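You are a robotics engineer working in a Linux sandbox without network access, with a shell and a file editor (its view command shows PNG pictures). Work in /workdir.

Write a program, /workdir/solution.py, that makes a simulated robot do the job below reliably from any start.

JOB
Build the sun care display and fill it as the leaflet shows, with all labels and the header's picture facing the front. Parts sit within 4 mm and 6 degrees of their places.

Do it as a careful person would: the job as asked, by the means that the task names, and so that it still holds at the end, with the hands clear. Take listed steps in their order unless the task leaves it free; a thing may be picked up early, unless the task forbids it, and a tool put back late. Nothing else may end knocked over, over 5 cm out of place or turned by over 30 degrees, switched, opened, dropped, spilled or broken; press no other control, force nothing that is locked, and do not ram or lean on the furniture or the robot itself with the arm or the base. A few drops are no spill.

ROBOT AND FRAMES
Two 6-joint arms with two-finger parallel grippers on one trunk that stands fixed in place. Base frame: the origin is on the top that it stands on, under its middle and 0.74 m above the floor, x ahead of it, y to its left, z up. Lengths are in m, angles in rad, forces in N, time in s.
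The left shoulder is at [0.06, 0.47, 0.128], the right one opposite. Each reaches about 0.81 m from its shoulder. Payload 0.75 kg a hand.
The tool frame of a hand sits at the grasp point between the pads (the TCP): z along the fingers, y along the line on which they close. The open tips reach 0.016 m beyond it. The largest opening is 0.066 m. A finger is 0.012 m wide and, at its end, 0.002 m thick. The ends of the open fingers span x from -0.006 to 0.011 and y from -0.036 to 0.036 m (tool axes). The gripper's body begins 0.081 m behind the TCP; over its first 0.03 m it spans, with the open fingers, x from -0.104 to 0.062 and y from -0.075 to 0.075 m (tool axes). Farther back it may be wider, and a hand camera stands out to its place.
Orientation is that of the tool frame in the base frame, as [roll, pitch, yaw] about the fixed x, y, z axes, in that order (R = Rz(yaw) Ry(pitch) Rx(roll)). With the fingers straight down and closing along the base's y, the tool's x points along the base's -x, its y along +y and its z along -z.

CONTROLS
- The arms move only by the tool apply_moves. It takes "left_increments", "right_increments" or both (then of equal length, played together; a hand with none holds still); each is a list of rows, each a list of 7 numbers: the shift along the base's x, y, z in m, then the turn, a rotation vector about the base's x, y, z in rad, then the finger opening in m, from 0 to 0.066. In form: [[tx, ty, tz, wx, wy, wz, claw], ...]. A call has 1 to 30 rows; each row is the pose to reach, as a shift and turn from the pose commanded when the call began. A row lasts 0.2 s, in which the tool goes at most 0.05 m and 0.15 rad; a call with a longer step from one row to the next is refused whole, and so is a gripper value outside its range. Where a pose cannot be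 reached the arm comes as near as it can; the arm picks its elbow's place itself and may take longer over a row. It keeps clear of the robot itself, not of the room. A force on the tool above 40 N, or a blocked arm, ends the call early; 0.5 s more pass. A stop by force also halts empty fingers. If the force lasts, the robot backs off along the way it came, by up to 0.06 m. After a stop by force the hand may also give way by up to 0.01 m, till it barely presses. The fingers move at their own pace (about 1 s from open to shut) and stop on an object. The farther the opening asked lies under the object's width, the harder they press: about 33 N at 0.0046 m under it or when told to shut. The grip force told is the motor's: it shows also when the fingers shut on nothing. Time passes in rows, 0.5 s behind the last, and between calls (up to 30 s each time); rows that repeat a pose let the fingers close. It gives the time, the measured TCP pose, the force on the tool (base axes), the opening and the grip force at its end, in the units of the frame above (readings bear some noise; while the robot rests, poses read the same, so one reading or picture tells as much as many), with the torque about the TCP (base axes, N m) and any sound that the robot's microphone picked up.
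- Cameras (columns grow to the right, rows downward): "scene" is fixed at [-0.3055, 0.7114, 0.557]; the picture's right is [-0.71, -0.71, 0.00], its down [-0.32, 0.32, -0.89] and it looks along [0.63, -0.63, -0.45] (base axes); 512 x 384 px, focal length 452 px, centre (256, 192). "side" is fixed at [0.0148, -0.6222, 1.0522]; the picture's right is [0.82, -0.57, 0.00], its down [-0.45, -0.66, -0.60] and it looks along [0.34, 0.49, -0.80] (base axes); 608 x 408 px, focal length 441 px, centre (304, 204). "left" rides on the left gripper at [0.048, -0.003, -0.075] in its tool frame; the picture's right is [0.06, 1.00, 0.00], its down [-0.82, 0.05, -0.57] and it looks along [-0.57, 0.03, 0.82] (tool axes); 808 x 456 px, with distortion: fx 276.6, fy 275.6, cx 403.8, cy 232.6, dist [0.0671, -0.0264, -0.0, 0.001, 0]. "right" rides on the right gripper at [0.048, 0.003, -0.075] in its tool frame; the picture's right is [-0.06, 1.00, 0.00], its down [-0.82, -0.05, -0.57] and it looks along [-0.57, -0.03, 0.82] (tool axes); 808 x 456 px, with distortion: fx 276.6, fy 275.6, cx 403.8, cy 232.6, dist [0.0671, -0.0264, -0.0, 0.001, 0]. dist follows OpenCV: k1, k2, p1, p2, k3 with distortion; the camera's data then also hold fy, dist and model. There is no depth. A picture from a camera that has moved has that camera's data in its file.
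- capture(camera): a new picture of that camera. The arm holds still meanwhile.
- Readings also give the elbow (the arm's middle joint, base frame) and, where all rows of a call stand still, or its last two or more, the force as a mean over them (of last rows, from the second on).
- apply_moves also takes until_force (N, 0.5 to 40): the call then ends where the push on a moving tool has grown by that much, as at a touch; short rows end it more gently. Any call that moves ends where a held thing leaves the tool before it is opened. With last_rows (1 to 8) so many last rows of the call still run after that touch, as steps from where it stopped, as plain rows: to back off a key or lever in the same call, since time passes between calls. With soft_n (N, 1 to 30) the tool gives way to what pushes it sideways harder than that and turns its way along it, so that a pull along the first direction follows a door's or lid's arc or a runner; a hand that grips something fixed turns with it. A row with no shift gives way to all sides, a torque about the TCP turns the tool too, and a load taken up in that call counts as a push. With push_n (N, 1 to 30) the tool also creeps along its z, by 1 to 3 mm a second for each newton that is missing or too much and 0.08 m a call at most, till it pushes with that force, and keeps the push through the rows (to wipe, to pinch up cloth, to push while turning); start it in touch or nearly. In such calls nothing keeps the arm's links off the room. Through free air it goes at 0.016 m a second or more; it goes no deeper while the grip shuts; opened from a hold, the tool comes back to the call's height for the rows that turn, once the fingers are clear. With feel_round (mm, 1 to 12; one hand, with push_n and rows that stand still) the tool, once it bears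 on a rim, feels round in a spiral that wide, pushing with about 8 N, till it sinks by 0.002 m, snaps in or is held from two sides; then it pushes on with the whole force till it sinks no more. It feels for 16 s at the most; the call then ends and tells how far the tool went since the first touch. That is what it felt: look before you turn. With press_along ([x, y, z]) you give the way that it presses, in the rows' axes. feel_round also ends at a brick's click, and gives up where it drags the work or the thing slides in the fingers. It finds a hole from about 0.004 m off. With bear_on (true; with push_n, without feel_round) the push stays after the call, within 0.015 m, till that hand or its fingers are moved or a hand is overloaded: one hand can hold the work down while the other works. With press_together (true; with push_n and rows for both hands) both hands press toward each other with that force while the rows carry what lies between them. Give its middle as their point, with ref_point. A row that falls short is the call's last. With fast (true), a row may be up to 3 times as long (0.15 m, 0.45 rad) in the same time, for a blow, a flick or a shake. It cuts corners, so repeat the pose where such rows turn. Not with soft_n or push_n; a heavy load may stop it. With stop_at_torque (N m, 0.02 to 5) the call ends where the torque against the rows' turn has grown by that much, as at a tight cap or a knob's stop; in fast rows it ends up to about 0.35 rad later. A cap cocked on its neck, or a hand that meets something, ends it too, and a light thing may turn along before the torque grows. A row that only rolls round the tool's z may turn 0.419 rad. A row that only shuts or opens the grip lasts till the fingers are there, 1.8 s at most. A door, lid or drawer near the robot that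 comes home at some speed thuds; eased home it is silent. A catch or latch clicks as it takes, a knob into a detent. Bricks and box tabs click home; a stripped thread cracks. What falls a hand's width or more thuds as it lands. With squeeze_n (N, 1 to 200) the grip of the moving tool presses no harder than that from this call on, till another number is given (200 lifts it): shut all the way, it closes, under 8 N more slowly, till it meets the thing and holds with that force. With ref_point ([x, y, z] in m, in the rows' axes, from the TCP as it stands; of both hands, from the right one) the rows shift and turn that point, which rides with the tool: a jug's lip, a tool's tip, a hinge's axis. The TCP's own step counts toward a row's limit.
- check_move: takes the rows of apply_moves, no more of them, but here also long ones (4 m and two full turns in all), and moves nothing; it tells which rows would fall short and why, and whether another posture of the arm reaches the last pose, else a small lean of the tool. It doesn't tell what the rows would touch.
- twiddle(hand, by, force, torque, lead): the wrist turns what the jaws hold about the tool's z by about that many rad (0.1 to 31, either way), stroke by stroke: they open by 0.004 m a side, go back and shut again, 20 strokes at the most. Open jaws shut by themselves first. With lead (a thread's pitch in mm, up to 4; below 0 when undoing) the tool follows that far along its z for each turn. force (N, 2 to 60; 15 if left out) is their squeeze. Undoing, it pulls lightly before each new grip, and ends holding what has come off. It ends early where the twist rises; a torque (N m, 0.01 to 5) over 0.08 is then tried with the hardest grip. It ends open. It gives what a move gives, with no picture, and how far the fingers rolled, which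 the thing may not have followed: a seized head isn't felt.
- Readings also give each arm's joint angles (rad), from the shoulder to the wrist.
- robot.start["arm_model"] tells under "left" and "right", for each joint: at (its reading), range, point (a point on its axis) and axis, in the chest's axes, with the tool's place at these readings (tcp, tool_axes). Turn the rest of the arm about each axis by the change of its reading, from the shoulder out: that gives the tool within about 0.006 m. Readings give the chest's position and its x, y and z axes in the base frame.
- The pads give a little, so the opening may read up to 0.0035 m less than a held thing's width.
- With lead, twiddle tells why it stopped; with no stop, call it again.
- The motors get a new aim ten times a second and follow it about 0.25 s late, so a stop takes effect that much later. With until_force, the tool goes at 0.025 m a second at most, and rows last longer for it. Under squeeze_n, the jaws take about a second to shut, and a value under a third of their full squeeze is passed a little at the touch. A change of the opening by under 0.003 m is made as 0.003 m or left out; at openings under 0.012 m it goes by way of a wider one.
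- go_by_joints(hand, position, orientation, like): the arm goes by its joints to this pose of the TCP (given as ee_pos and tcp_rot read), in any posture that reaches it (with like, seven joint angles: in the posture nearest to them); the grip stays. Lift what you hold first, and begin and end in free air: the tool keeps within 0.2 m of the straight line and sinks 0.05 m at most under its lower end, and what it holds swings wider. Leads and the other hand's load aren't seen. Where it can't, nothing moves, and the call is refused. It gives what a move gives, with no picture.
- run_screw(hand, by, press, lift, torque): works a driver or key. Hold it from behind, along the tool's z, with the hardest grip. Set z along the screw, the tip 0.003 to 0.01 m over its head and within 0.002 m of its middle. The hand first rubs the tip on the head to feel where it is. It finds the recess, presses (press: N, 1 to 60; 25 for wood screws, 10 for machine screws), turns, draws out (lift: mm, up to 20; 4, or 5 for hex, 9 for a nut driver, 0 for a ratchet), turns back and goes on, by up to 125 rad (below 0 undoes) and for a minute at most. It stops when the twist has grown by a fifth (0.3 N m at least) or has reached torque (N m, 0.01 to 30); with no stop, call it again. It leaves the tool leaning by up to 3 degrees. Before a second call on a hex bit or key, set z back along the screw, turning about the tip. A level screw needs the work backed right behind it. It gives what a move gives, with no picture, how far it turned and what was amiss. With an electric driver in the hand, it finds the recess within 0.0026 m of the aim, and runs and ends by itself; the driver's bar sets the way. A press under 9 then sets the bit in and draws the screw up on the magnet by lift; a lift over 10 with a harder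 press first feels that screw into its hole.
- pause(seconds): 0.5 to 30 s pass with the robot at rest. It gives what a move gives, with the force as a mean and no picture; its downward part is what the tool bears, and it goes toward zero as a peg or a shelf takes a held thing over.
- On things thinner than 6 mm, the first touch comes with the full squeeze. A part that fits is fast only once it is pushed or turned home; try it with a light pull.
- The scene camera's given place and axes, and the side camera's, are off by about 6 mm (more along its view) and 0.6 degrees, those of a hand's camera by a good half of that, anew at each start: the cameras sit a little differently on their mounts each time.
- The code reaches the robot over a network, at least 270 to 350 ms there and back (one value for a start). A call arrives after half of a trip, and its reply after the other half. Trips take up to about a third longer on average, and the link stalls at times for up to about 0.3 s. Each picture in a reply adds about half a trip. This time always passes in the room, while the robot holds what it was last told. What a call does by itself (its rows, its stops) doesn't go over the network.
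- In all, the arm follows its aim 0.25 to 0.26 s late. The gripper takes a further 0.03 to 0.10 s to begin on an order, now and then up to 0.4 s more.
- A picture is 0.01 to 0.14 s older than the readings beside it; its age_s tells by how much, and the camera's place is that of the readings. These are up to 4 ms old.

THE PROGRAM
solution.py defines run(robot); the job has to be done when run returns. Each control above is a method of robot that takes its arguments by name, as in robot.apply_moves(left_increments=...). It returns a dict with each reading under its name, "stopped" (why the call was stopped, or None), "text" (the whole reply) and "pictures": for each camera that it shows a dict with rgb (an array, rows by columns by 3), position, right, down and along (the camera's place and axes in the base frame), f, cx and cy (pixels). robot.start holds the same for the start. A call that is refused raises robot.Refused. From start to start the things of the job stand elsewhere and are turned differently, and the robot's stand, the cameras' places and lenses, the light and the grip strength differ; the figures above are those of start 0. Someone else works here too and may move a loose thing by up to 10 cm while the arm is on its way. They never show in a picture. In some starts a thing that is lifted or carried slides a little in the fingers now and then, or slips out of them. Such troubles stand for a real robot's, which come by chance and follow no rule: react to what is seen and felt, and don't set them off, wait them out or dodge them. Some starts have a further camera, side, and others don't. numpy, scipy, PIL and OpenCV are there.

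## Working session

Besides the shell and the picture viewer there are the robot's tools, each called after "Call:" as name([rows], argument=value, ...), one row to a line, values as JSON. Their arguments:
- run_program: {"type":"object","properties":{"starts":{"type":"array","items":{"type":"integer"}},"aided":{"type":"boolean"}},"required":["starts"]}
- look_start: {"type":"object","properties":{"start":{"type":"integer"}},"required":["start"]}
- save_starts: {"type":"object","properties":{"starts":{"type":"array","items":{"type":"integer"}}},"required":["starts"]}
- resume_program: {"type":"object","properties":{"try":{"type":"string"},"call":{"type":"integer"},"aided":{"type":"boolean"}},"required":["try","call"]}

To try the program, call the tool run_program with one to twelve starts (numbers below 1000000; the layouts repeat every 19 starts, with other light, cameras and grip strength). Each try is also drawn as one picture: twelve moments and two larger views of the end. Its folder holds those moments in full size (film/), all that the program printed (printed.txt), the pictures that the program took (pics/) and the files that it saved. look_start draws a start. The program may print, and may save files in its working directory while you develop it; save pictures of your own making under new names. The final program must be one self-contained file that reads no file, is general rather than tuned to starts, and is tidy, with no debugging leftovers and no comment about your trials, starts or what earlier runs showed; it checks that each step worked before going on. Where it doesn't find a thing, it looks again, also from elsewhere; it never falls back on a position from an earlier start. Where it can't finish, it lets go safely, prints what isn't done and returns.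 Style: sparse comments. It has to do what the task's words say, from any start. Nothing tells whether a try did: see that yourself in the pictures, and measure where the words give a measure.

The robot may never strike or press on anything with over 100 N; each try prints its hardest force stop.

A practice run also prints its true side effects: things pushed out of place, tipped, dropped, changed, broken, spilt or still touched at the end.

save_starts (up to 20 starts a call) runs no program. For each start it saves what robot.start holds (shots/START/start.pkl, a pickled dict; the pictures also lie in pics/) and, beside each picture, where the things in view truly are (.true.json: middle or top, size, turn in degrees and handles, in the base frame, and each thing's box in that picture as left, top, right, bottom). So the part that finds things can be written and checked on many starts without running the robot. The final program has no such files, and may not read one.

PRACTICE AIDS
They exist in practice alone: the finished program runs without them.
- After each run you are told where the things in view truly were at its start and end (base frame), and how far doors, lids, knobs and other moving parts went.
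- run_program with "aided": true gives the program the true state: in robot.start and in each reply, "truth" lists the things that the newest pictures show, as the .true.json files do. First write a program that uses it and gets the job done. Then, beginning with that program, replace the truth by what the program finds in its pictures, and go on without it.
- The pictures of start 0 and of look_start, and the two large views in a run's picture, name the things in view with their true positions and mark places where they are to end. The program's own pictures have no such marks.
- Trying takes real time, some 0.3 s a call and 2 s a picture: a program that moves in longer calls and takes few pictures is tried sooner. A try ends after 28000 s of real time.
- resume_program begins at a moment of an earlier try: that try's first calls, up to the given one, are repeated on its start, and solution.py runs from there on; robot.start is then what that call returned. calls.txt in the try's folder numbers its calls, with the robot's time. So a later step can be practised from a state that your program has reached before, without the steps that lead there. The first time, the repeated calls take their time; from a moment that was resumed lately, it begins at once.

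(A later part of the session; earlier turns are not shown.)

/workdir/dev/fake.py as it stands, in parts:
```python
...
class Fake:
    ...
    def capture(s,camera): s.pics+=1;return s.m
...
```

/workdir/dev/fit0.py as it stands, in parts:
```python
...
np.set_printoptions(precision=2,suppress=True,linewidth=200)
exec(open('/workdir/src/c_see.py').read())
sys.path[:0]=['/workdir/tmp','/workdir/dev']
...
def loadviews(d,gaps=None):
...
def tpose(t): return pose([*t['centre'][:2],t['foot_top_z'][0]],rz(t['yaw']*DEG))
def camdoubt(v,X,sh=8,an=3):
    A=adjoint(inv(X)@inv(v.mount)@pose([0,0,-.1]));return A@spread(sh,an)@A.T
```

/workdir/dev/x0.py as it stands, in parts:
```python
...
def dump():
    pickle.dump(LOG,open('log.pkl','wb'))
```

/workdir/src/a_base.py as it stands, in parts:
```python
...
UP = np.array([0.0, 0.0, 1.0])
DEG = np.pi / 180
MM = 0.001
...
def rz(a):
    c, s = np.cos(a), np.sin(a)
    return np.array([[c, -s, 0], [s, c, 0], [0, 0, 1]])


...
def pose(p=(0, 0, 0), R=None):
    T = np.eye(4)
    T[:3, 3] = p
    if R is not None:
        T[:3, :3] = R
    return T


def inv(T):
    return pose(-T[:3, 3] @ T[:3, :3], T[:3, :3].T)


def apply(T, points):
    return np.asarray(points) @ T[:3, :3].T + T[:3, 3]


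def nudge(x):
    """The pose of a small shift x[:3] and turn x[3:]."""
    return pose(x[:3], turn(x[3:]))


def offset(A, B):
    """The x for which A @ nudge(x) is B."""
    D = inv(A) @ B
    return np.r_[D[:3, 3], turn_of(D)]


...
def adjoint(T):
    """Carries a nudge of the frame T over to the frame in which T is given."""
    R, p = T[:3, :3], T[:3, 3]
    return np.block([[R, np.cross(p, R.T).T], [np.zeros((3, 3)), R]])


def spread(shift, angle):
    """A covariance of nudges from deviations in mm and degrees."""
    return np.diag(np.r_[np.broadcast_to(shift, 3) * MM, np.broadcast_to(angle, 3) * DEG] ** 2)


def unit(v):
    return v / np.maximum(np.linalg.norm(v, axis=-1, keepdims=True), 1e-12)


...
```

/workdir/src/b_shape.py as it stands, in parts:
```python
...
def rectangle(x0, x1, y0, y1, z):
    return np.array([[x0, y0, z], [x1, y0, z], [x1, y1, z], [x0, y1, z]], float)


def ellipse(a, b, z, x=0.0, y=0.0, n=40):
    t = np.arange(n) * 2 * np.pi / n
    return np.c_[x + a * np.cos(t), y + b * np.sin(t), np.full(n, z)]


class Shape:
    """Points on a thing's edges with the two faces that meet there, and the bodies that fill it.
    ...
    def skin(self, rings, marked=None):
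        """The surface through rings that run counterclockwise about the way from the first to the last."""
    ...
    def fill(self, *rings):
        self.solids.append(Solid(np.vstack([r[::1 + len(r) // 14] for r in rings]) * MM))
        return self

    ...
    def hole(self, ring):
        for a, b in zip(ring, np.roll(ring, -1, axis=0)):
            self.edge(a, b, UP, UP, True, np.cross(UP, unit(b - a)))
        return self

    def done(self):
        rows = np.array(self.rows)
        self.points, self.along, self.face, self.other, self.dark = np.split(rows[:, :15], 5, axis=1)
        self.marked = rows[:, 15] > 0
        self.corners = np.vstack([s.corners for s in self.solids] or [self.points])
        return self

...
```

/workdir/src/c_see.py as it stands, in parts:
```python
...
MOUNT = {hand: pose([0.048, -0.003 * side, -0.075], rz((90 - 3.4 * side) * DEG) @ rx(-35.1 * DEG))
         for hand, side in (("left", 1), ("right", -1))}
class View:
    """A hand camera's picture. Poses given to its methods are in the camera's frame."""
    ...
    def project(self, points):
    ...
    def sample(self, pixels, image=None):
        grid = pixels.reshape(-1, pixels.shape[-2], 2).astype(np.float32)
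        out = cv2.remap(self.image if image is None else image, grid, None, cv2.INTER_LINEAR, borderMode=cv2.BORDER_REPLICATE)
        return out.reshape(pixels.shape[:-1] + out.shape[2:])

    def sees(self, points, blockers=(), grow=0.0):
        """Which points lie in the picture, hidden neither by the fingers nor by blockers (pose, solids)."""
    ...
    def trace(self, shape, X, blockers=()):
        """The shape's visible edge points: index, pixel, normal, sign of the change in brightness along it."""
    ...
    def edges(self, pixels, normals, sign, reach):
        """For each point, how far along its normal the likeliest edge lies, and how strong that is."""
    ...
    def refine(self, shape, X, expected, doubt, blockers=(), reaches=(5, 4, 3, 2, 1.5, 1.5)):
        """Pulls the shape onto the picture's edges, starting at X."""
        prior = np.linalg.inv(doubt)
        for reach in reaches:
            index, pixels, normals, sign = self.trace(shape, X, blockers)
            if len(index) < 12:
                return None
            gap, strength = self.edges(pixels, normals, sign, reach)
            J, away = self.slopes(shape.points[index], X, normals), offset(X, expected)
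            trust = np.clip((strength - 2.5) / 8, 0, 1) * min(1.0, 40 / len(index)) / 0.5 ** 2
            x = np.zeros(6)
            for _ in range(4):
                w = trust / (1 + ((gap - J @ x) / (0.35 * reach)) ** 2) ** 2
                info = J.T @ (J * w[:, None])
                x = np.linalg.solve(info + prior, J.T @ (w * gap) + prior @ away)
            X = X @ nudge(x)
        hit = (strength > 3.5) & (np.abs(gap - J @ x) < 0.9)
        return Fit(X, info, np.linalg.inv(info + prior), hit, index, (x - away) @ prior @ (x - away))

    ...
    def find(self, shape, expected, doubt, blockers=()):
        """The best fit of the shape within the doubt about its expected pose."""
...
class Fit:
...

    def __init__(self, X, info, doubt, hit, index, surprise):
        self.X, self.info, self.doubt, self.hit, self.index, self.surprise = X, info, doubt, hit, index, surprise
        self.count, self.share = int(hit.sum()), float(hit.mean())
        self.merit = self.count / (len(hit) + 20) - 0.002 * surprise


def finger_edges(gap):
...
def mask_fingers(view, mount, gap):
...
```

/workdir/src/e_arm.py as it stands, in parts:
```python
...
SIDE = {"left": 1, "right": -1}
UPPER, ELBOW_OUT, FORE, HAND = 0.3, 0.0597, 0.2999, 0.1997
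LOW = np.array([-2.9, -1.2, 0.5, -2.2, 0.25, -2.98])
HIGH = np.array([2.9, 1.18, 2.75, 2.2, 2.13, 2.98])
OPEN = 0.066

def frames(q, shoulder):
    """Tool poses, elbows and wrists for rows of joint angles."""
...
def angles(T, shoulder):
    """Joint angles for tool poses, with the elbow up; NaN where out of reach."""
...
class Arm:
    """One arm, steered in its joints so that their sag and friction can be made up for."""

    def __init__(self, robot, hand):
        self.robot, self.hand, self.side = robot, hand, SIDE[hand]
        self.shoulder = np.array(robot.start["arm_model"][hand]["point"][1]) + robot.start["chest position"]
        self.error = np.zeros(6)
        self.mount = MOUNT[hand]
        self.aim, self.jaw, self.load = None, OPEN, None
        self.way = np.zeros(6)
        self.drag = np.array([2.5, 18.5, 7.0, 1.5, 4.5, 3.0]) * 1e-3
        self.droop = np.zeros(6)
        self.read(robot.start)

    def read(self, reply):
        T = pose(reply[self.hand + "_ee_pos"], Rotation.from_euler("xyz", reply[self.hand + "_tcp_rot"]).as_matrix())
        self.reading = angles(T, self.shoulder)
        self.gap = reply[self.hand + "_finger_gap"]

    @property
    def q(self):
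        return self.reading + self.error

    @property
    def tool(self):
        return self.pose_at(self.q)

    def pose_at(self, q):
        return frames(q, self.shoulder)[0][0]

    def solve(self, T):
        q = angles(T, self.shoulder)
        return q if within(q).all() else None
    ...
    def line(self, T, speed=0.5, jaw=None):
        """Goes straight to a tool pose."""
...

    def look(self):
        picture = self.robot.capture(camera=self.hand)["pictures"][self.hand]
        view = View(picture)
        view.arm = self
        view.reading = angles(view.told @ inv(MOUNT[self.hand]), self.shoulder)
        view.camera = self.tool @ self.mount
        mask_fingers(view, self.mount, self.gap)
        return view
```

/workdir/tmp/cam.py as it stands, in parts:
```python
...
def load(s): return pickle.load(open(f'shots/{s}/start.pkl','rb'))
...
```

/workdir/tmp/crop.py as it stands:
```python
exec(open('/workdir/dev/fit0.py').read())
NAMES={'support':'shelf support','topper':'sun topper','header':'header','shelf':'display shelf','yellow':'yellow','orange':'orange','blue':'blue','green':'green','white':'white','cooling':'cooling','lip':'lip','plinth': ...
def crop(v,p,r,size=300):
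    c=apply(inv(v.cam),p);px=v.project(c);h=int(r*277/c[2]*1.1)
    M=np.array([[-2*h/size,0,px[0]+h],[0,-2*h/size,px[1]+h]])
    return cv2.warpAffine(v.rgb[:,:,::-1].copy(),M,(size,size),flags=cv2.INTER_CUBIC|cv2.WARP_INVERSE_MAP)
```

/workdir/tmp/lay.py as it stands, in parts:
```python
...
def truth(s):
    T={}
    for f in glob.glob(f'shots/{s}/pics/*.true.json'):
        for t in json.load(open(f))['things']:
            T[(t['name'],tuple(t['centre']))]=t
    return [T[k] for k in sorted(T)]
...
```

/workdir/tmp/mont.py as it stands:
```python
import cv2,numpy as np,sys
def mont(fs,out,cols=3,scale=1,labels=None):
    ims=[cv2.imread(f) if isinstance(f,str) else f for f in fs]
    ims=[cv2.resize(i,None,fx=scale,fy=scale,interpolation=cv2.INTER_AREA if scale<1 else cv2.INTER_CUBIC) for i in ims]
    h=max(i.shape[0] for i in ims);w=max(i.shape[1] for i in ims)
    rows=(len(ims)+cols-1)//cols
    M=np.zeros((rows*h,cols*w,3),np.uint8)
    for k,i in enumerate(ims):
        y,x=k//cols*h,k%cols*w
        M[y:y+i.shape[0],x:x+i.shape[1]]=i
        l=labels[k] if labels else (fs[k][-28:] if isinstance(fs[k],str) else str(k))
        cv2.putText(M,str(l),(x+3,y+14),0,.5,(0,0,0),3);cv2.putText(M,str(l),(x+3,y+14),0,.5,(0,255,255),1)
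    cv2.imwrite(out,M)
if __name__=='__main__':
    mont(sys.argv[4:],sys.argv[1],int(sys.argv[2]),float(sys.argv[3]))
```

View /workdir/tmp/a.png

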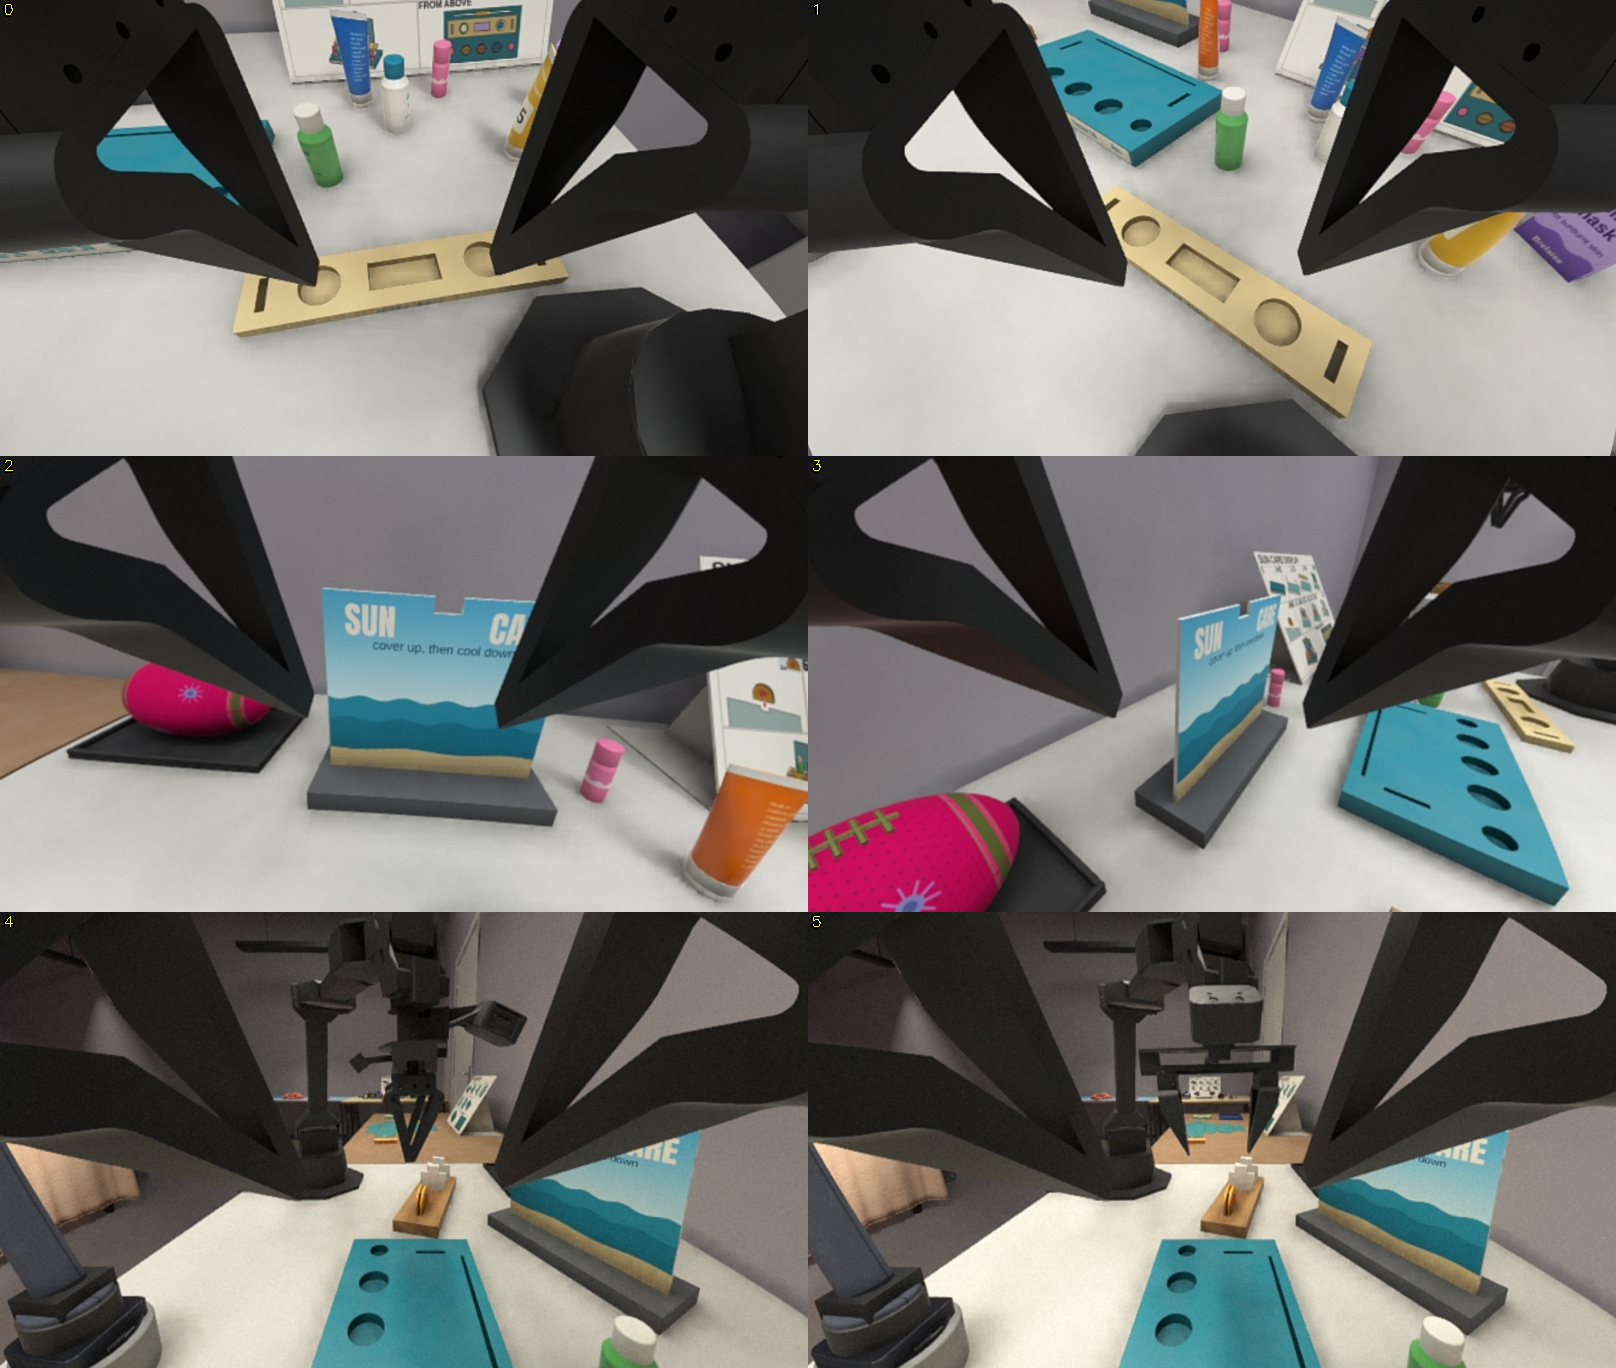

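```bash
cd /workdir && cat > tmp/a.py <<'E'
exec(open('/workdir/tmp/crop.py').read());exec(open('/workdir/src/e_arm.py').read())
V,S=loadviews('runs/007_start8');V2,S2=loadviews('runs/007_start13')
def rect(v,T,ax,lo,hi,off,sc=2.5):
    a=np.arange(lo[0],hi[0],1/sc);b=np.arange(lo[1],hi[1],1/sc);A,B=np.meshgrid(a,b);P=np.zeros(A.shape+(3,))+off;P[...,ax[0]]=A;P[...,ax[1]]=B
    im=v.sample(v.project(apply(inv(v.cam)@T,P*MM)))[...,::-1];return im
ims=[]
for v,ax in((V2[41],0),(V2[42],1),(V2[43],1)):
    T=frames(v.m['other'],np.array([.06,.47,.128]))[0][0]
    im=rect(v,T,(ax,2),(-130,-260),(130,40),0,2);im=np.clip(255*(im/255)**.5*1.3,0,255).astype(np.uint8).copy()
    for k in range(-120,130,20): cv2.line(im,((k+130)*2,0),((k+130)*2,600),(0,255,255) if k==0 else (0,120,0));cv2.putText(im,str(k),((k+130)*2,595),0,.3,(0,0,255))
    for k in range(-260,40,20): cv2.line(im,(0,(k+260)*2),(520,(k+260)*2),(0,255,255) if k==0 else (0,120,0));cv2.putText(im,str(k),(0,(k+260)*2),0,.35,(0,0,255))
    ims.append(im)
top=np.hstack(ims);rows=[]
for VV,SS,idx in((V,S,(17,18,19,16)),(V2,S2,(17,18,19))):
    T=tpose([x for x in SS['truth'] if x['name']=='display shelf'][0])
    for i in idx:
        e=apply(inv(T),VV[i].cam[:3,3]);print(e)
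        rows.append(rect(VV[i],T,(0,2),(-130,-15),(130,25),np.array([0,28*np.sign(e[1]),0]),3)[::-1].astype(np.uint8))
rows.append(rows[0]*0)
cv2.imwrite('tmp/a.png',np.vstack([top]+[np.hstack(rows[i:i+2]) for i in range(0,8,2)]))
E
python3 tmp/a.py
```

```text
[0.01 0.11 0.23]
[-0.07  0.09  0.23]
[-0.11  0.01  0.23]
[ 0.05 -0.14  0.22]
[0.01 0.01 0.26]
[0.01 0.01 0.26]
[0.01 0.01 0.26]
```

View /workdir/tmp/a.png

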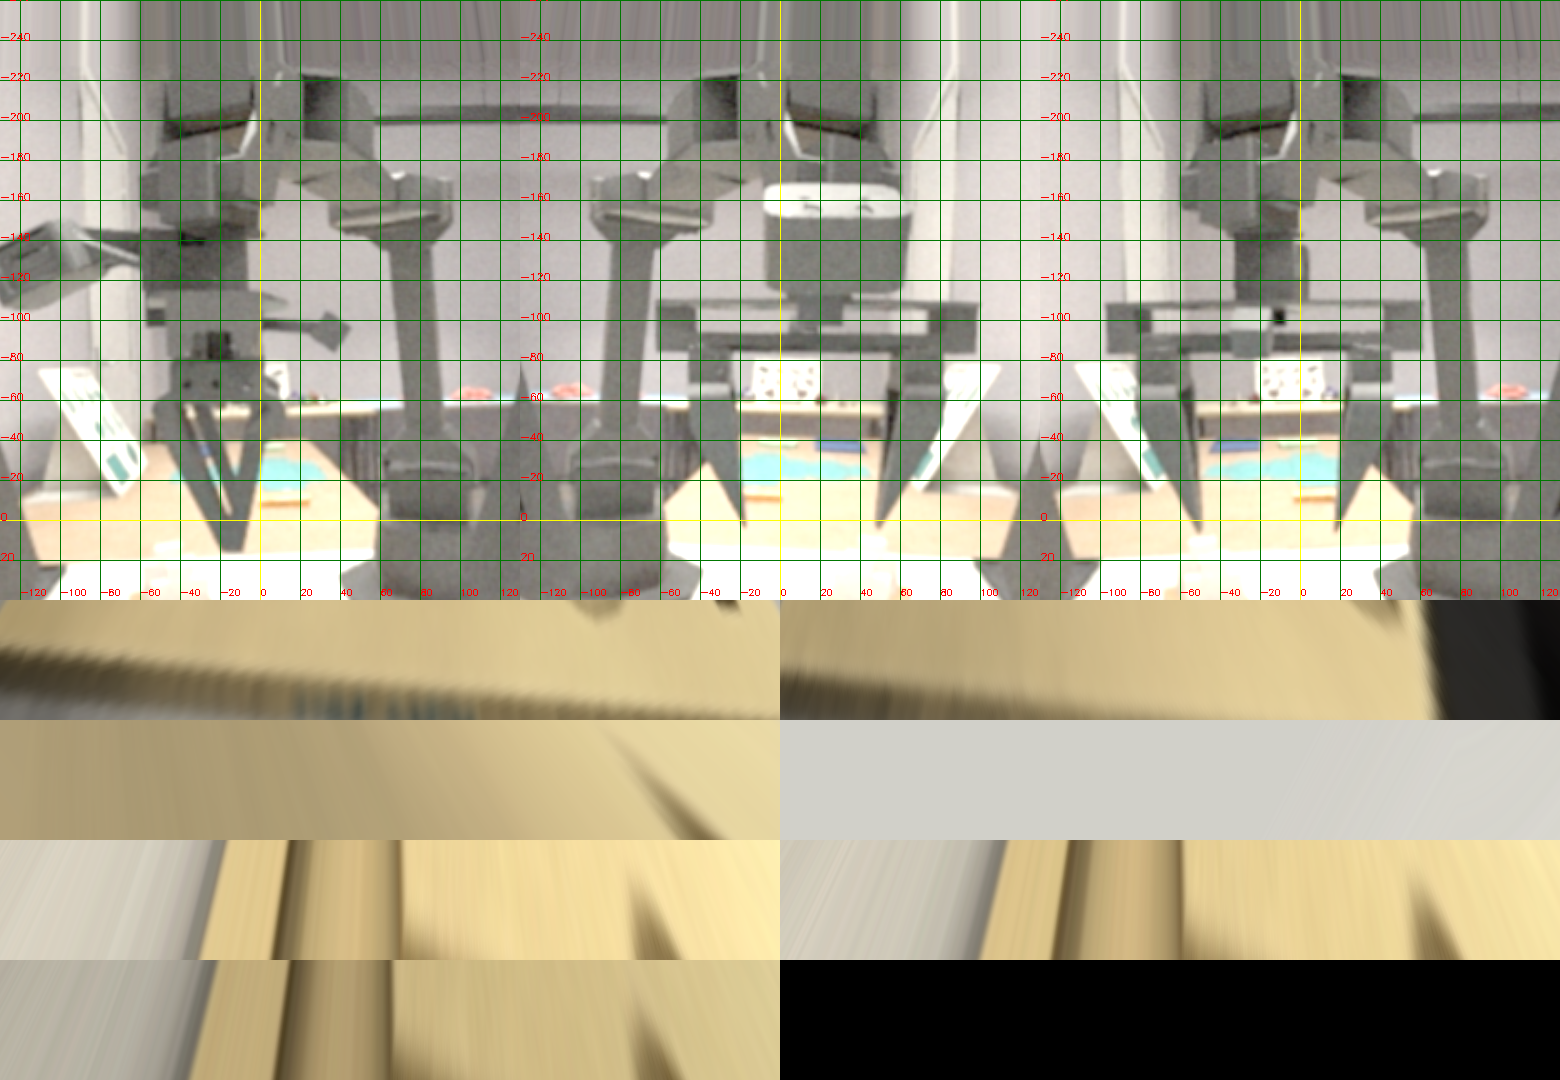

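```bash
cd /workdir && cat > tmp/a.py <<'E'
exec(open('/workdir/tmp/crop.py').read())
from lay import truth
import glob
C=[]
src=[(s,pickle.load(open(f'shots/{s}/start.pkl','rb'))['pictures']) for s in range(19)]
for d in glob.glob('runs/00[2-6]*/log.pkl'):
    s=int(d.split('start')[1].split('/')[0])
    for m in pickle.load(open(d,'rb')):
        if isinstance(m,dict) and m.get('pictures'): src.append((s,m['pictures']))
for s,P in src:
    T=tpose([x for x in truth(s) if x['name']=='display shelf'][0])
    for h,p in P.items():
        v=View(p);v.cam=v.told;e=apply(inv(T),v.cam[:3,3]);side=np.sign(e[1])
        c=apply(inv(v.cam)@T,np.array([[0,side*.028,0],[0,side*.028,.014]]));px=v.project(c)
        if h in MOUNT: mask_fingers(v,MOUNT[h],.066)
        if v.sees(c).all(): C.append((side,np.linalg.norm(px[0]-px[1]),s,h,v,T))
ims=[];lab=[]
for side in(-1,1):
    for c in sorted([c for c in C if c[0]==side],key=lambda c:-c[1])[:6]:
        ims.append(crop(c[4],c[5][:3,3],.1,260)[::1 if c[3] in MOUNT else -1,::1 if c[3] in MOUNT else -1].copy());lab.append(f'{side} s{c[2]} {c[1]:.0f}')
mont(ims,'tmp/a.png',6,1,lab)
E
python3 tmp/a.py
```

```text
(no output)
```

View /workdir/tmp/a.png

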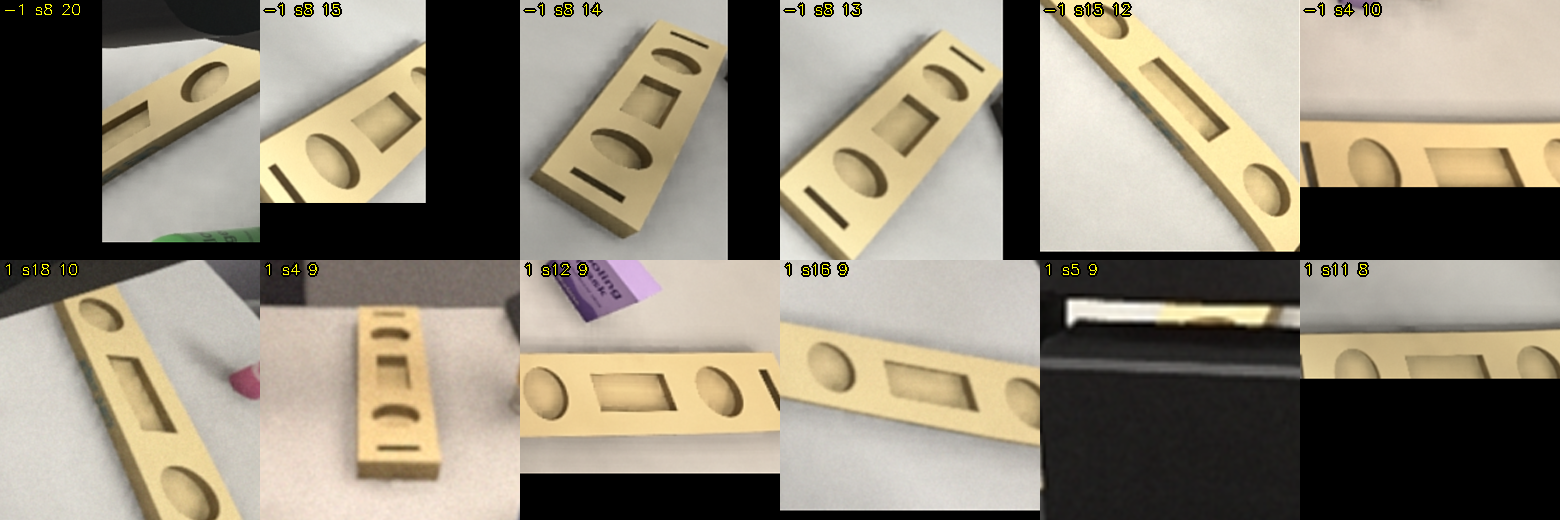

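```bash
cd /workdir
cat > src/e_belief.py <<'E'
# ---------------------------------------------------------------- what is where

class Belief:
    """A Kalman filter over a tree of frames."""

    def __init__(self):
        self.frames, self.P = [], np.zeros((0, 0))

    def relate(self, base, frame):
        """A frame's pose as seen from another, and how it hangs on the state."""
        T = frame.T
        if base is None:
            return T, adjoint(inv(T)) @ frame.slopes()
        return inv(base.T) @ T, adjoint(inv(T)) @ (frame.slopes() - base.slopes())

    def doubt(self, base, frame):
        H = self.relate(base, frame)[1]
        return H @ self.P @ H.T

    def learn(self, base, frame, X, info, pull=0.0, floor=spread(0.12, 0.08)):
        """Takes in a measured pose X, which a prior had held back by pull."""
        seen, H = self.relate(base, frame)
        gain = self.P @ H.T @ np.linalg.inv(np.eye(6) + info @ (H @ self.P @ H.T + floor))
        x = gain @ (pull - info @ offset(X, seen))
        self.P -= gain @ info @ H @ self.P
        self.P = (self.P + self.P.T) / 2
        for other in self.frames:
            other.correct(x[other.slot])


class Frame:
    """A pose relative to a parent frame, or to the robot's base if there is none."""

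    def __init__(self, belief, parent=None, local=np.eye(4), doubt=spread(0.01, 0.01)):
        self.belief, self.slot = belief, slice(len(belief.P), len(belief.P) + 6)
        belief.frames.append(self)
        belief.P = np.pad(belief.P, (0, 6))
        self.put(parent, local, doubt)

    @property
    def T(self):
        return self.local if self.parent is None else self.parent.T @ self.local

    def own_slopes(self):
        return adjoint(self.T)

    def slopes(self):
        J, frame = np.zeros((6, len(self.belief.P))), self
        while frame is not None:
            J[:, frame.slot], frame = frame.own_slopes(), frame.parent
        return J

    def correct(self, x):
        self.local = self.local @ nudge(x)

    def put(self, parent, local, doubt):
        """Starts afresh, forgetting what was known of the pose."""
        self.parent, self.local = parent, local
        P = self.belief.P
        P[self.slot], P[:, self.slot] = 0, 0
        P[self.slot, self.slot] = doubt

    def loosen(self, doubt):
        self.belief.P[self.slot, self.slot] += doubt

    def hang_on(self, parent):
        self.local, H = self.belief.relate(parent, self)
        F = np.eye(len(self.belief.P))
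        F[self.slot] = H
        self.belief.P, self.parent = F @ self.belief.P @ F.T, parent


class JointError(Frame):
    """How far an arm's joints are from their readings. Its pose is the tool's."""

    def __init__(self, belief, arm, parent, degrees):
        self.arm, self.x, self.prior = arm, np.zeros(6), np.diag((np.array(degrees) * DEG) ** 2)
        super().__init__(belief, parent, None, self.prior)

    @property
    def T(self):
        return self.arm.tool

    def own_slopes(self):
        T = frames(self.arm.q + np.vstack([np.zeros(6), np.eye(6) * 1e-5]), self.arm.shoulder)[0]
        D = T[1:] @ inv(T[0]) / 1e-5
        return np.array([D[:, 0, 3], D[:, 1, 3], D[:, 2, 3], D[:, 2, 1], D[:, 0, 2], D[:, 1, 0]])

    def correct(self, x):
        self.x = self.x + x

    def fade(self, keep):
        self.x = self.x * keep
        self.belief.P[self.slot] *= keep
        self.belief.P[:, self.slot] *= keep
        self.loosen((1 - keep ** 2) * self.prior)


E
git mv 2>/dev/null; mv src/e_arm.py src/f_arm.py
python3 - <<'E'
import re
s=open('/workdir/src/f_arm.py').read()
s=s.replace('''LOW = np.array([-2.9, -1.2, 0.5, -2.2, 0.25, -2.98])
HIGH = np.array([2.9, 1.18, 2.75, 2.2, 2.13, 2.98])
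''','''LOW = np.array([-1.3, -1.2, 0.42, -2.2, 0.25, -2.95])
HIGH = np.array([1.3, 1.18, 2.85, 2.2, 2.13, 2.95])
''')
s=s.replace('''    def __init__(self, robot, hand):
        self.robot, self.hand, self.side = robot, hand, SIDE[hand]
        self.shoulder = np.array(robot.start["arm_model"][hand]["point"][1]) + robot.start["chest position"]
        self.error = np.zeros(6)
        self.mount = MOUNT[hand]
''','''    def __init__(self, robot, hand, belief):
        self.robot, self.hand, self.side = robot, hand, SIDE[hand]
        self.shoulder = np.array(robot.start["arm_model"][hand]["point"][1]) + robot.start["chest position"]
        self.bias = JointError(belief, self, None, [0.8, 0.6, 0.8, 1.8, 1.8, 2.5])
        self.wrist = JointError(belief, self, self.bias, [0.06, 0.08, 0.08, 0.15, 0.15, 0.15])
        self.camera = Frame(belief, self.wrist, MOUNT[hand], spread(3.5, 0.35))
        self.reading = None
''')
s=s.replace('''        self.reading = angles(T, self.shoulder)
        self.gap''','''        before, self.reading = self.reading, angles(T, self.shoulder)
        if before is not None:
            self.wrist.fade(np.exp(-0.05 - np.linalg.norm(self.reading - before) / 0.5))
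        self.gap''')
s=s.replace('''    @property
    def q(self):''','''    @property
    def error(self):
        return self.bias.x + self.wrist.x

    @property
    def q(self):''')
s=s[:s.index('    def look(self):')]+'''    def view(self, picture):
        view = View(picture)
        view.arm, view.reading = self, self.reading
        mask_fingers(view, self.camera.local, self.gap)
        return view

    def look(self):
        return self.view(self.robot.capture(camera=self.hand)["pictures"][self.hand])


'''
open('/workdir/src/f_arm.py','w').write(s)
s=open('/workdir/src/c_see.py').read()
s=s.replace("hit, index, (x - away) @ prior @ (x - away))","hit, index, prior @ (x - away), x - away)")
s=s.replace('''    def __init__(self, X, info, doubt, hit, index, surprise):
        self.X, self.info, self.doubt, self.hit, self.index, self.surprise = X, info, doubt, hit, index, surprise
        self.count, self.share = int(hit.sum()), float(hit.mean())
        self.merit = self.count / (len(hit) + 20) - 0.002 * surprise''','''    def __init__(self, X, info, doubt, hit, index, pull, moved):
        self.X, self.info, self.doubt, self.hit, self.index, self.pull = X, info, doubt, hit, index, pull
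        self.count, self.share, self.surprise = int(hit.sum()), float(hit.mean()), float(pull @ moved)
        self.merit = self.count / (len(hit) + 20) - 0.002 * self.surprise''')
open('/workdir/src/c_see.py','w').write(s)
E
cat > dev/shapes0.py <<'E'
def plinth():
    s=Shape(4).skin([rectangle(-150,150,-85,85,z) for z in(3,26)]).fill(rectangle(-150,150,-85,85,0),rectangle(-150,150,-85,85,26));s.step=2.5
    for x,r in((0,18),(62,18),(-62,18),(122,13),(-122,13)): s.hole(ellipse(r,r,26,x,-44))
    for x in(-118,118): s.hole(rectangle(x-3.5,x+3.5,7.5,48.5,26))
    return s.hole(rectangle(-111,111,67.5,72.5,26)).done()
E
cat > dev/off.py <<'E'
exec(open('/workdir/tmp/crop.py').read())
for f in('e_belief','f_arm'): exec(open(f'/workdir/src/{f}.py').read())
exec(open('/workdir/dev/shapes0.py').read())
class Stub:
    def __init__(s,start): s.start=start
def calib(d,verbose=False):
    L=pickle.load(open(f'/workdir/runs/{d}/log.pkl','rb'));B=Belief();A={h:Arm(Stub(L[0]),h,B) for h in SIDE};sh=plinth()
    for h,a in A.items():
        f=View(L[0]['pictures'][h]).find(finger_edges(.066),*[B.relate(a.camera,a.wrist)[0],B.doubt(a.camera,a.wrist)]);B.learn(a.camera,a.wrist,f.X,f.info,f.pull)
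    P=Frame(B,None,tpose([t for t in L[0]['truth'] if t['name']=='display plinth'][0]),spread([.5,.5,.1],[.02,.02,.3]));V=[]
    for m in L[1:]:
        h=list(m['pictures'])[0];a=A[h];a.reading=m['reading'];a.gap=m['gap'];a.wrist.fade(0);v=a.view(m['pictures'][h]);v.m=m;V.append(v)
        X=B.relate(a.camera,P)[0];f=v.find(sh,X,B.doubt(a.camera,P)*2)
        if f and f.share>.6 and f.count>100:
            if verbose: print(h,m['tag'],f.count,round(f.share,2),round(f.surprise,1),offset(X,f.X)/[MM,MM,MM,DEG,DEG,DEG])
            B.learn(a.camera,P,f.X,f.info,f.pull)
    for v in V: v.mount=v.arm.camera.local;v.tool=v.arm.pose_at(v.reading+v.arm.bias.x);v.cam=v.tool@v.mount
    if verbose:
        for a in A.values(): print(a.bias.x/DEG,np.sqrt(np.diag(B.P)[a.bias.slot])/DEG,offset(MOUNT[a.hand],a.camera.local)/[MM,MM,MM,DEG,DEG,DEG],np.sqrt(np.diag(B.P)[a.camera.slot])/[MM,MM,MM,DEG,DEG,DEG])
    return V,L[0]
E
cat > tmp/a.py <<'E'
exec(open('/workdir/dev/off.py').read())
for d in('007_start8','007_start13'): calib(d,True)
E
time python3 tmp/a.py
```

```text
left plinth 617 0.94 1.1 [-5.15  5.61  3.88  0.82  1.27 -0.74]
left plinth 543 0.99 0.7 [-1.28 -0.62 -0.81 -0.03  0.38  0.06]
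left plinth 645 1.0 2.1 [-0.97 -1.88 -3.04 -0.35  0.35 -0.06]
left support 342 0.77 1.5 [-0.37 -1.87 -3.46 -0.3   0.28 -0.12]
left topper 692 0.93 0.6 [-0.14 -0.52 -1.19 -0.12  0.08  0.  ]
left topper 206 0.98 0.3 [-0.12 -1.23 -0.74 -0.07  0.07 -0.09]
left topper 109 0.78 1.7 [ 0.39 -0.13 -1.03 -0.12  0.16  0.05]
left header 639 0.97 1.7 [ 0.53 -0.57 -1.31 -0.03  0.08 -0.02]
right plinth 616 0.96 1.9 [ 5.3  -5.36 -4.77 -1.45 -1.16  1.81]
right plinth 509 0.97 0.4 [-0.52  0.11  1.14  0.07  0.09 -0.04]
right plinth 669 1.0 1.1 [-1.35  1.71  2.39  0.11  0.33 -0.15]
right shelf 591 0.92 0.9 [ 1.33  2.16 -0.04  0.14 -0.07 -0.16]
right shelf 672 0.93 0.4 [-0.75  0.87  1.64  0.1   0.17 -0.03]
right yellow 672 0.9 4.1 [-2.63  4.05  5.32  0.16  0.53 -0.2 ]
right orange 347 1.0 0.8 [-0.88  0.05  0.53  0.11  0.11  0.16]
right blue 240 1.0 0.8 [-0.79 -0.66  1.03  0.03  0.11  0.12]
right blue 724 0.96 1.2 [-1.26  1.59  1.06  0.    0.12 -0.18]
right green 183 1.0 0.9 [-1.27  0.24  0.57  0.1   0.16  0.13]
right green 263 0.8 1.7 [ 0.57 -1.26 -0.43  0.04 -0.16  0.26]
right green 716 0.98 0.2 [-0.14  0.73  0.33  0.05  0.02 -0.06]
right white 130 0.85 0.4 [-0.72 -0.55  0.41 -0.07  0.08  0.03]
right white 706 0.91 0.5 [-0.66  1.3   0.82  0.05  0.1  -0.13]
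right cooling 431 0.76 1.2 [-1.2   2.87  1.53  0.07  0.14 -0.21]
right lip 737 0.89 1.7 [-1.81  1.88  1.85 -0.01  0.2  -0.21]
right hand 327 1.0 3.0 [ 1.79  1.72 -1.72  0.08 -0.22 -0.18]
right hand 326 1.0 2.9 [ 1.72  1.58 -1.79  0.08 -0.23 -0.14]
right hand 324 1.0 4.1 [ 2.01  1.39 -2.41  0.02 -0.3  -0.14]
[ 0.32 -0.11  0.51 -1.54 -1.3  -0.58] [0.08 0.11 0.15 0.1  0.12 0.18] [-0.26 -4.33 -0.23 -0.02  0.15  0.09] [0.24 0.17 0.2  0.08 0.11 0.09]
[ 0.94  0.04  0.04 -1.8  -0.92  3.06] [0.07 0.09 0.12 0.07 0.1  0.14] [ 0.18  2.22 -5.88  0.35  0.23  0.25] [0.21 0.16 0.2  0.06 0.09 0.09]
left plinth 638 0.97 2.4 [ 10.23 -15.63   0.49  -1.72  -0.99  -3.23]
left plinth 526 1.0 3.0 [-1.34  0.11  1.51  0.12 -0.13  0.02]
left plinth 665 1.0 4.9 [-2.81  1.97 -0.36  0.49  0.09  0.11]
left support 273 0.67 0.9 [-0.86 -1.03 -0.88 -0.02  0.01 -0.07]
left support 368 0.78 0.5 [-0.54 -0.17 -0.85  0.08  0.04 -0.03]
left topper 697 0.95 1.4 [-0.56  0.51  0.47  0.03 -0.05 -0.06]
left topper 179 0.91 0.8 [ 0.08 -0.56  0.68  0.02 -0.04 -0.05]
left header 429 0.86 2.3 [-1.85 -0.22 -1.3  -0.07  0.1  -0.05]
right plinth 525 0.86 2.3 [-7.67 -6.74  2.83 -1.3   2.36 -2.61]
right plinth 558 1.0 1.5 [ 0.42  1.34  0.72  0.21  0.27 -0.13]
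right plinth 694 1.0 4.5 [ 2.    3.47  0.59  0.65  0.04 -0.24]
right shelf 679 0.87 1.9 [-2.67 -0.97  1.95  0.04  0.29  0.16]
right shelf 680 0.88 0.7 [-1.33 -0.5   1.17  0.03  0.16  0.07]
right shelf 681 0.87 0.6 [-1.16 -0.75  0.78 -0.01  0.12  0.09]
right yellow 637 0.77 0.9 [ 1.04 -1.7   0.42 -0.29 -0.01  0.04]
right orange 680 0.94 1.5 [ 0.56  0.09  0.45 -0.16  0.05 -0.11]
right blue 176 0.9 1.0 [ 0.45 -0.82  0.4  -0.1   0.01  0.02]
right blue 683 0.88 1.9 [ 1.27  0.12 -0.3  -0.1  -0.05 -0.06]
right white 657 0.86 0.8 [ 0.77  0.31 -0.65 -0.14 -0.07 -0.1 ]
right cooling 475 0.9 0.7 [-0.11  0.74  0.87 -0.1   0.1  -0.15]
right lip 688 0.83 0.5 [ 0.92 -1.01 -0.68 -0.13 -0.07  0.04]
right lip 155 0.76 2.5 [-0.25 -1.44  0.89  0.06  0.02  0.21]
right lip 658 0.96 1.0 [ 0.38  1.28  0.38  0.07  0.01 -0.12]
right hand 409 1.0 2.1 [ 1.83  1.28 -1.24  0.09 -0.21 -0.12]
right hand 407 0.99 1.9 [ 1.92  0.69 -1.29  0.07 -0.22 -0.05]
right hand 404 0.99 1.9 [ 1.92  0.37 -1.19  0.06 -0.22  0.  ]
[-0.64  0.91 -0.61  2.12  1.35 -4.1 ] [0.09 0.11 0.14 0.09 0.12 0.17] [-1.69 -0.81  9.92 -0.3   0.23  0.12] [0.22 0.17 0.18 0.08 0.1  0.08]
[ 0.41  0.73 -0.64 -1.63  1.51 -2.17] [0.07 0.09 0.12 0.06 0.1  0.13] [-0.74  0.07  4.91 -0.   -0.08 -0.02] [0.2  0.15 0.18 0.06 0.09 0.08]
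real	0m17.631s
user	0m16.271s
sys	0m1.347s
```

```bash
cd /workdir && cat > tmp/a.py <<'E'
exec(open('/workdir/dev/off.py').read())
D=[];sh=plinth()
for d in('007_start8','007_start13'):
    V,S=calib(d);P=tpose([t for t in S['truth'] if t['name']=='display plinth'][0])
    for v in V:
        X=inv(v.cam)@P;f=v.find(sh,X,camdoubt(v,X,5,1.5))
        if f and f.share>.7 and f.count>200:
            f=v.refine(sh,f.X,f.X,camdoubt(v,X,50,15),reaches=(1.5,1.5,1.5))
            i,px,n,sg=v.trace(sh,f.X);g,s=v.edges(px,n,sg,1.5);ok=(s>3.5)&(abs(g)<.9);i,px,n,g=i[ok],px[ok],n[ok],g[ok]
            J=v.slopes(sh.points[i],f.X,n);rel=(px-v.centre);r2=((rel/v.focal)**2).sum(1)
            p=sh.points[i];hole=np.abs(sh.dark[i]).sum(1)>0;low=p[:,2]<.004
            out=np.cross(sh.along[i],UP);out*=np.sign((out*p).sum(1))[:,None];out[hole]=0
            E=np.c_[(rel*n).sum(1),(rel*n).sum(1)*r2,n,(J[:,:3]*out).sum(1)*MM*~low,(J[:,:3]*out).sum(1)*MM*low,J[:,2]*MM*low,sg[ok],np.sign((J[:,:3]*out).sum(1))*~low]
            D.append(dict(k=d+v.arm.hand,X=f.X,J=J,E=E,g=g,q=v.reading,sh=v.arm.shoulder,P=P,mount=v.mount,bias=v.arm.bias.x,hand=v.arm.hand))
pickle.dump(D,open('tmp/D.pkl','wb'))
E
python3 tmp/a.py; cat > tmp/b.py <<'E'
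exec(open('/workdir/dev/off.py').read())
D=pickle.load(open('tmp/D.pkl','rb'));K=sorted({d['k'] for d in D})
def solve(name,lens=0,shape=0,mount=.2,flex=0,wob=(.06,.08,.08,.15,.15,.15)):
    # per key: bias6 mount6 lens4 ; global shape5 flex6 ; per pic wobble6
    n0=16*len(K);N=n0+11+6*len(D)
    sd=np.r_[np.tile(np.r_[np.ones(6)*3*DEG,np.ones(3)*mount*MM,np.ones(3)*.4*DEG,np.array([.01,.01,2,2])*lens+1e-9],len(K)),np.array([1,1,2,.3,.3])*shape+1e-9,np.ones(6)*flex+1e-9,np.tile(np.array(wob)*DEG,len(D))]
    H=np.diag(1/sd**2);b=np.zeros(N);c=0;keep=[]
    for j,d in enumerate(D):
        k=K.index(d['k'])*16;q=d['q']+d['bias'];T=frames(q+np.vstack([np.zeros(6),np.eye(6)*1e-6]),d['sh'])[0]
        X=inv(T[0]@d['mount'])@d['P'];Jq=np.array([offset(X,inv(t@d['mount'])@d['P'])/1e-6 for t in T[1:]]).T
        A=np.zeros((len(d['g']),N));A[:,k:k+6]=d['J']@Jq;A[:,k+6:k+12]=-d['J']@adjoint(inv(X));A[:,k+12:k+16]=d['E'][:,:4];A[:,n0:n0+5]=d['E'][:,4:]
        Tt,e,w=(x[0] for x in frames(q,d['sh']));o=np.array([np.cos(q[0]),np.sin(q[0]),0]);e,w,t=((p-d['sh'])@o for p in(e,w,Tt[:3,3]))
        tor=np.array([0,3.9*e+4.4*(e+w)+3.9*(w+t),4.4*(w-e)+3.9*(w+t-2*e),*(np.cross(Tt[:3,2]*.1*7.8,-UP)@a for a in(unit(frames(q,d['sh'])[2][0]-frames(q,d['sh'])[1][0]),(Tt[:3,:3]@rz(-q[5]))[:,1])),0])
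        A[:,n0+5:n0+11]=d['J']@Jq*tor*1e-3;A[:,n0+11+6*j:n0+17+6*j]=d['J']@Jq
        r=d['g']-d['J']@offset(d['X'],X);w=min(1,60/len(r))/.3**2;H+=w*A.T@A;b+=w*A.T@r;c+=w*r@r;keep.append((A,r))
    x=np.linalg.solve(H,b);W=x[n0+11:].reshape(-1,6)/DEG
    print(name,'chi',round(c-b@x,1),'evid',round(c-b@x+np.linalg.slogdet(H*sd*sd[:,None])[1],1),'wob',W.std(0),'shape',x[n0:n0+5],'flex',x[n0+5:n0+11])
    for k in range(len(K)):
        if lens or mount>.3: print('    mount',x[16*k+6:16*k+9]/MM,'lens',x[16*k+12:16*k+16]*[100,100,1,1])
solve('base');solve('shape',shape=1);solve('lens',lens=1,shape=1);solve('mount',shape=1,mount=3);solve('flex',shape=1,flex=3);solve('all',1,1,3,3);solve('all small',1,1,3,3,np.ones(6)*.04);solve('none small',0,1,.2,3,np.ones(6)*.04)
E
python3 tmp/b.py
```

```text
base chi 2238.8 evid 3262.1 wob [0.07 0.09 0.06 0.14 0.1  0.11] shape [ 0.  0. -0.  0.  0.] flex [ 0. -0.  0. -0. -0.  0.]
shape chi 1977.0 evid 3033.7 wob [0.07 0.08 0.06 0.14 0.09 0.11] shape [ 0.   -0.22 -1.18  0.02  0.06] flex [ 0. -0. -0. -0.  0.  0.]
lens chi 1748.4 evid 2876.3 wob [0.05 0.06 0.05 0.09 0.08 0.1 ] shape [ 0.05 -0.22 -1.08  0.02 -0.01] flex [ 0.  0.  0. -0.  0.  0.]
    mount [0.17 0.07 0.05] lens [ 0.96  0.04 -0.64  1.33]
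    mount [-0.39  0.19  0.1 ] lens [ 0.69  0.19 -0.32  0.14]
    mount [-0.07 -0.01 -0.01] lens [-0.25 -0.22 -1.02 -0.98]
    mount [ 0.2  -0.12  0.12] lens [ 0.25  0.   -0.88 -0.33]
mount chi 1823.2 evid 2925.8 wob [0.06 0.07 0.06 0.1  0.09 0.1 ] shape [ 0.   -0.22 -1.13  0.02  0.03] flex [ 0. -0.  0. -0.  0.  0.]
    mount [1.33 1.45 1.73] lens [ 0. -0. -0. -0.]
    mount [-1.89  1.62  1.4 ] lens [ 0.  0. -0. -0.]
    mount [ 0.16  0.24 -1.62] lens [ 0. -0. -0. -0.]
    mount [ 1.33 -0.13  0.92] lens [ 0.  0. -0. -0.]
flex chi 1966.7 evid 3031.8 wob [0.07 0.08 0.06 0.12 0.09 0.11] shape [-0.   -0.22 -1.18  0.02  0.06] flex [ 0.   -0.11  0.06 -6.62  0.03  0.  ]
all chi 1696.9 evid 2872.2 wob [0.05 0.05 0.05 0.08 0.08 0.09] shape [ 0.04 -0.19 -1.03  0.02 -0.01] flex [ 0.    0.16  1.18 -2.4   0.96  0.  ]
    mount [1.17 0.92 0.22] lens [ 0.73  0.   -0.35  1.07]
    mount [-2.02  1.03  0.21] lens [ 0.54  0.12 -0.71  0.15]
    mount [-0.65 -0.4   0.13] lens [-0.23 -0.21 -1.16 -1.  ]
    mount [ 1.11 -1.3   2.14] lens [-0.11  0.01 -0.65 -1.57]
all small chi 2064.8 evid 2983.5 wob [0.04 0.04 0.05 0.05 0.04 0.04] shape [ 0.03 -0.22 -1.08  0.02  0.  ] flex [ 0.    0.43  0.26 -2.91  3.31  0.  ]
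    mount [ 1.49  1.4  -0.41] lens [ 0.77  0.06 -0.43  1.31]
    mount [-2.01  0.89 -0.28] lens [ 0.71  0.03 -0.74  0.32]
    mount [-0.59 -0.55 -0.14] lens [-0.16 -0.23 -0.83 -0.62]
    mount [ 1.09 -1.49  1.57] lens [ 0.19  0.05 -0.71 -1.15]
none small chi 2512.6 evid 3309.1 wob [0.05 0.06 0.05 0.05 0.04 0.05] shape [-0.01 -0.2  -1.22  0.02  0.08] flex [ 0.    0.26 -0.48 -7.82  1.72  0.  ]
```

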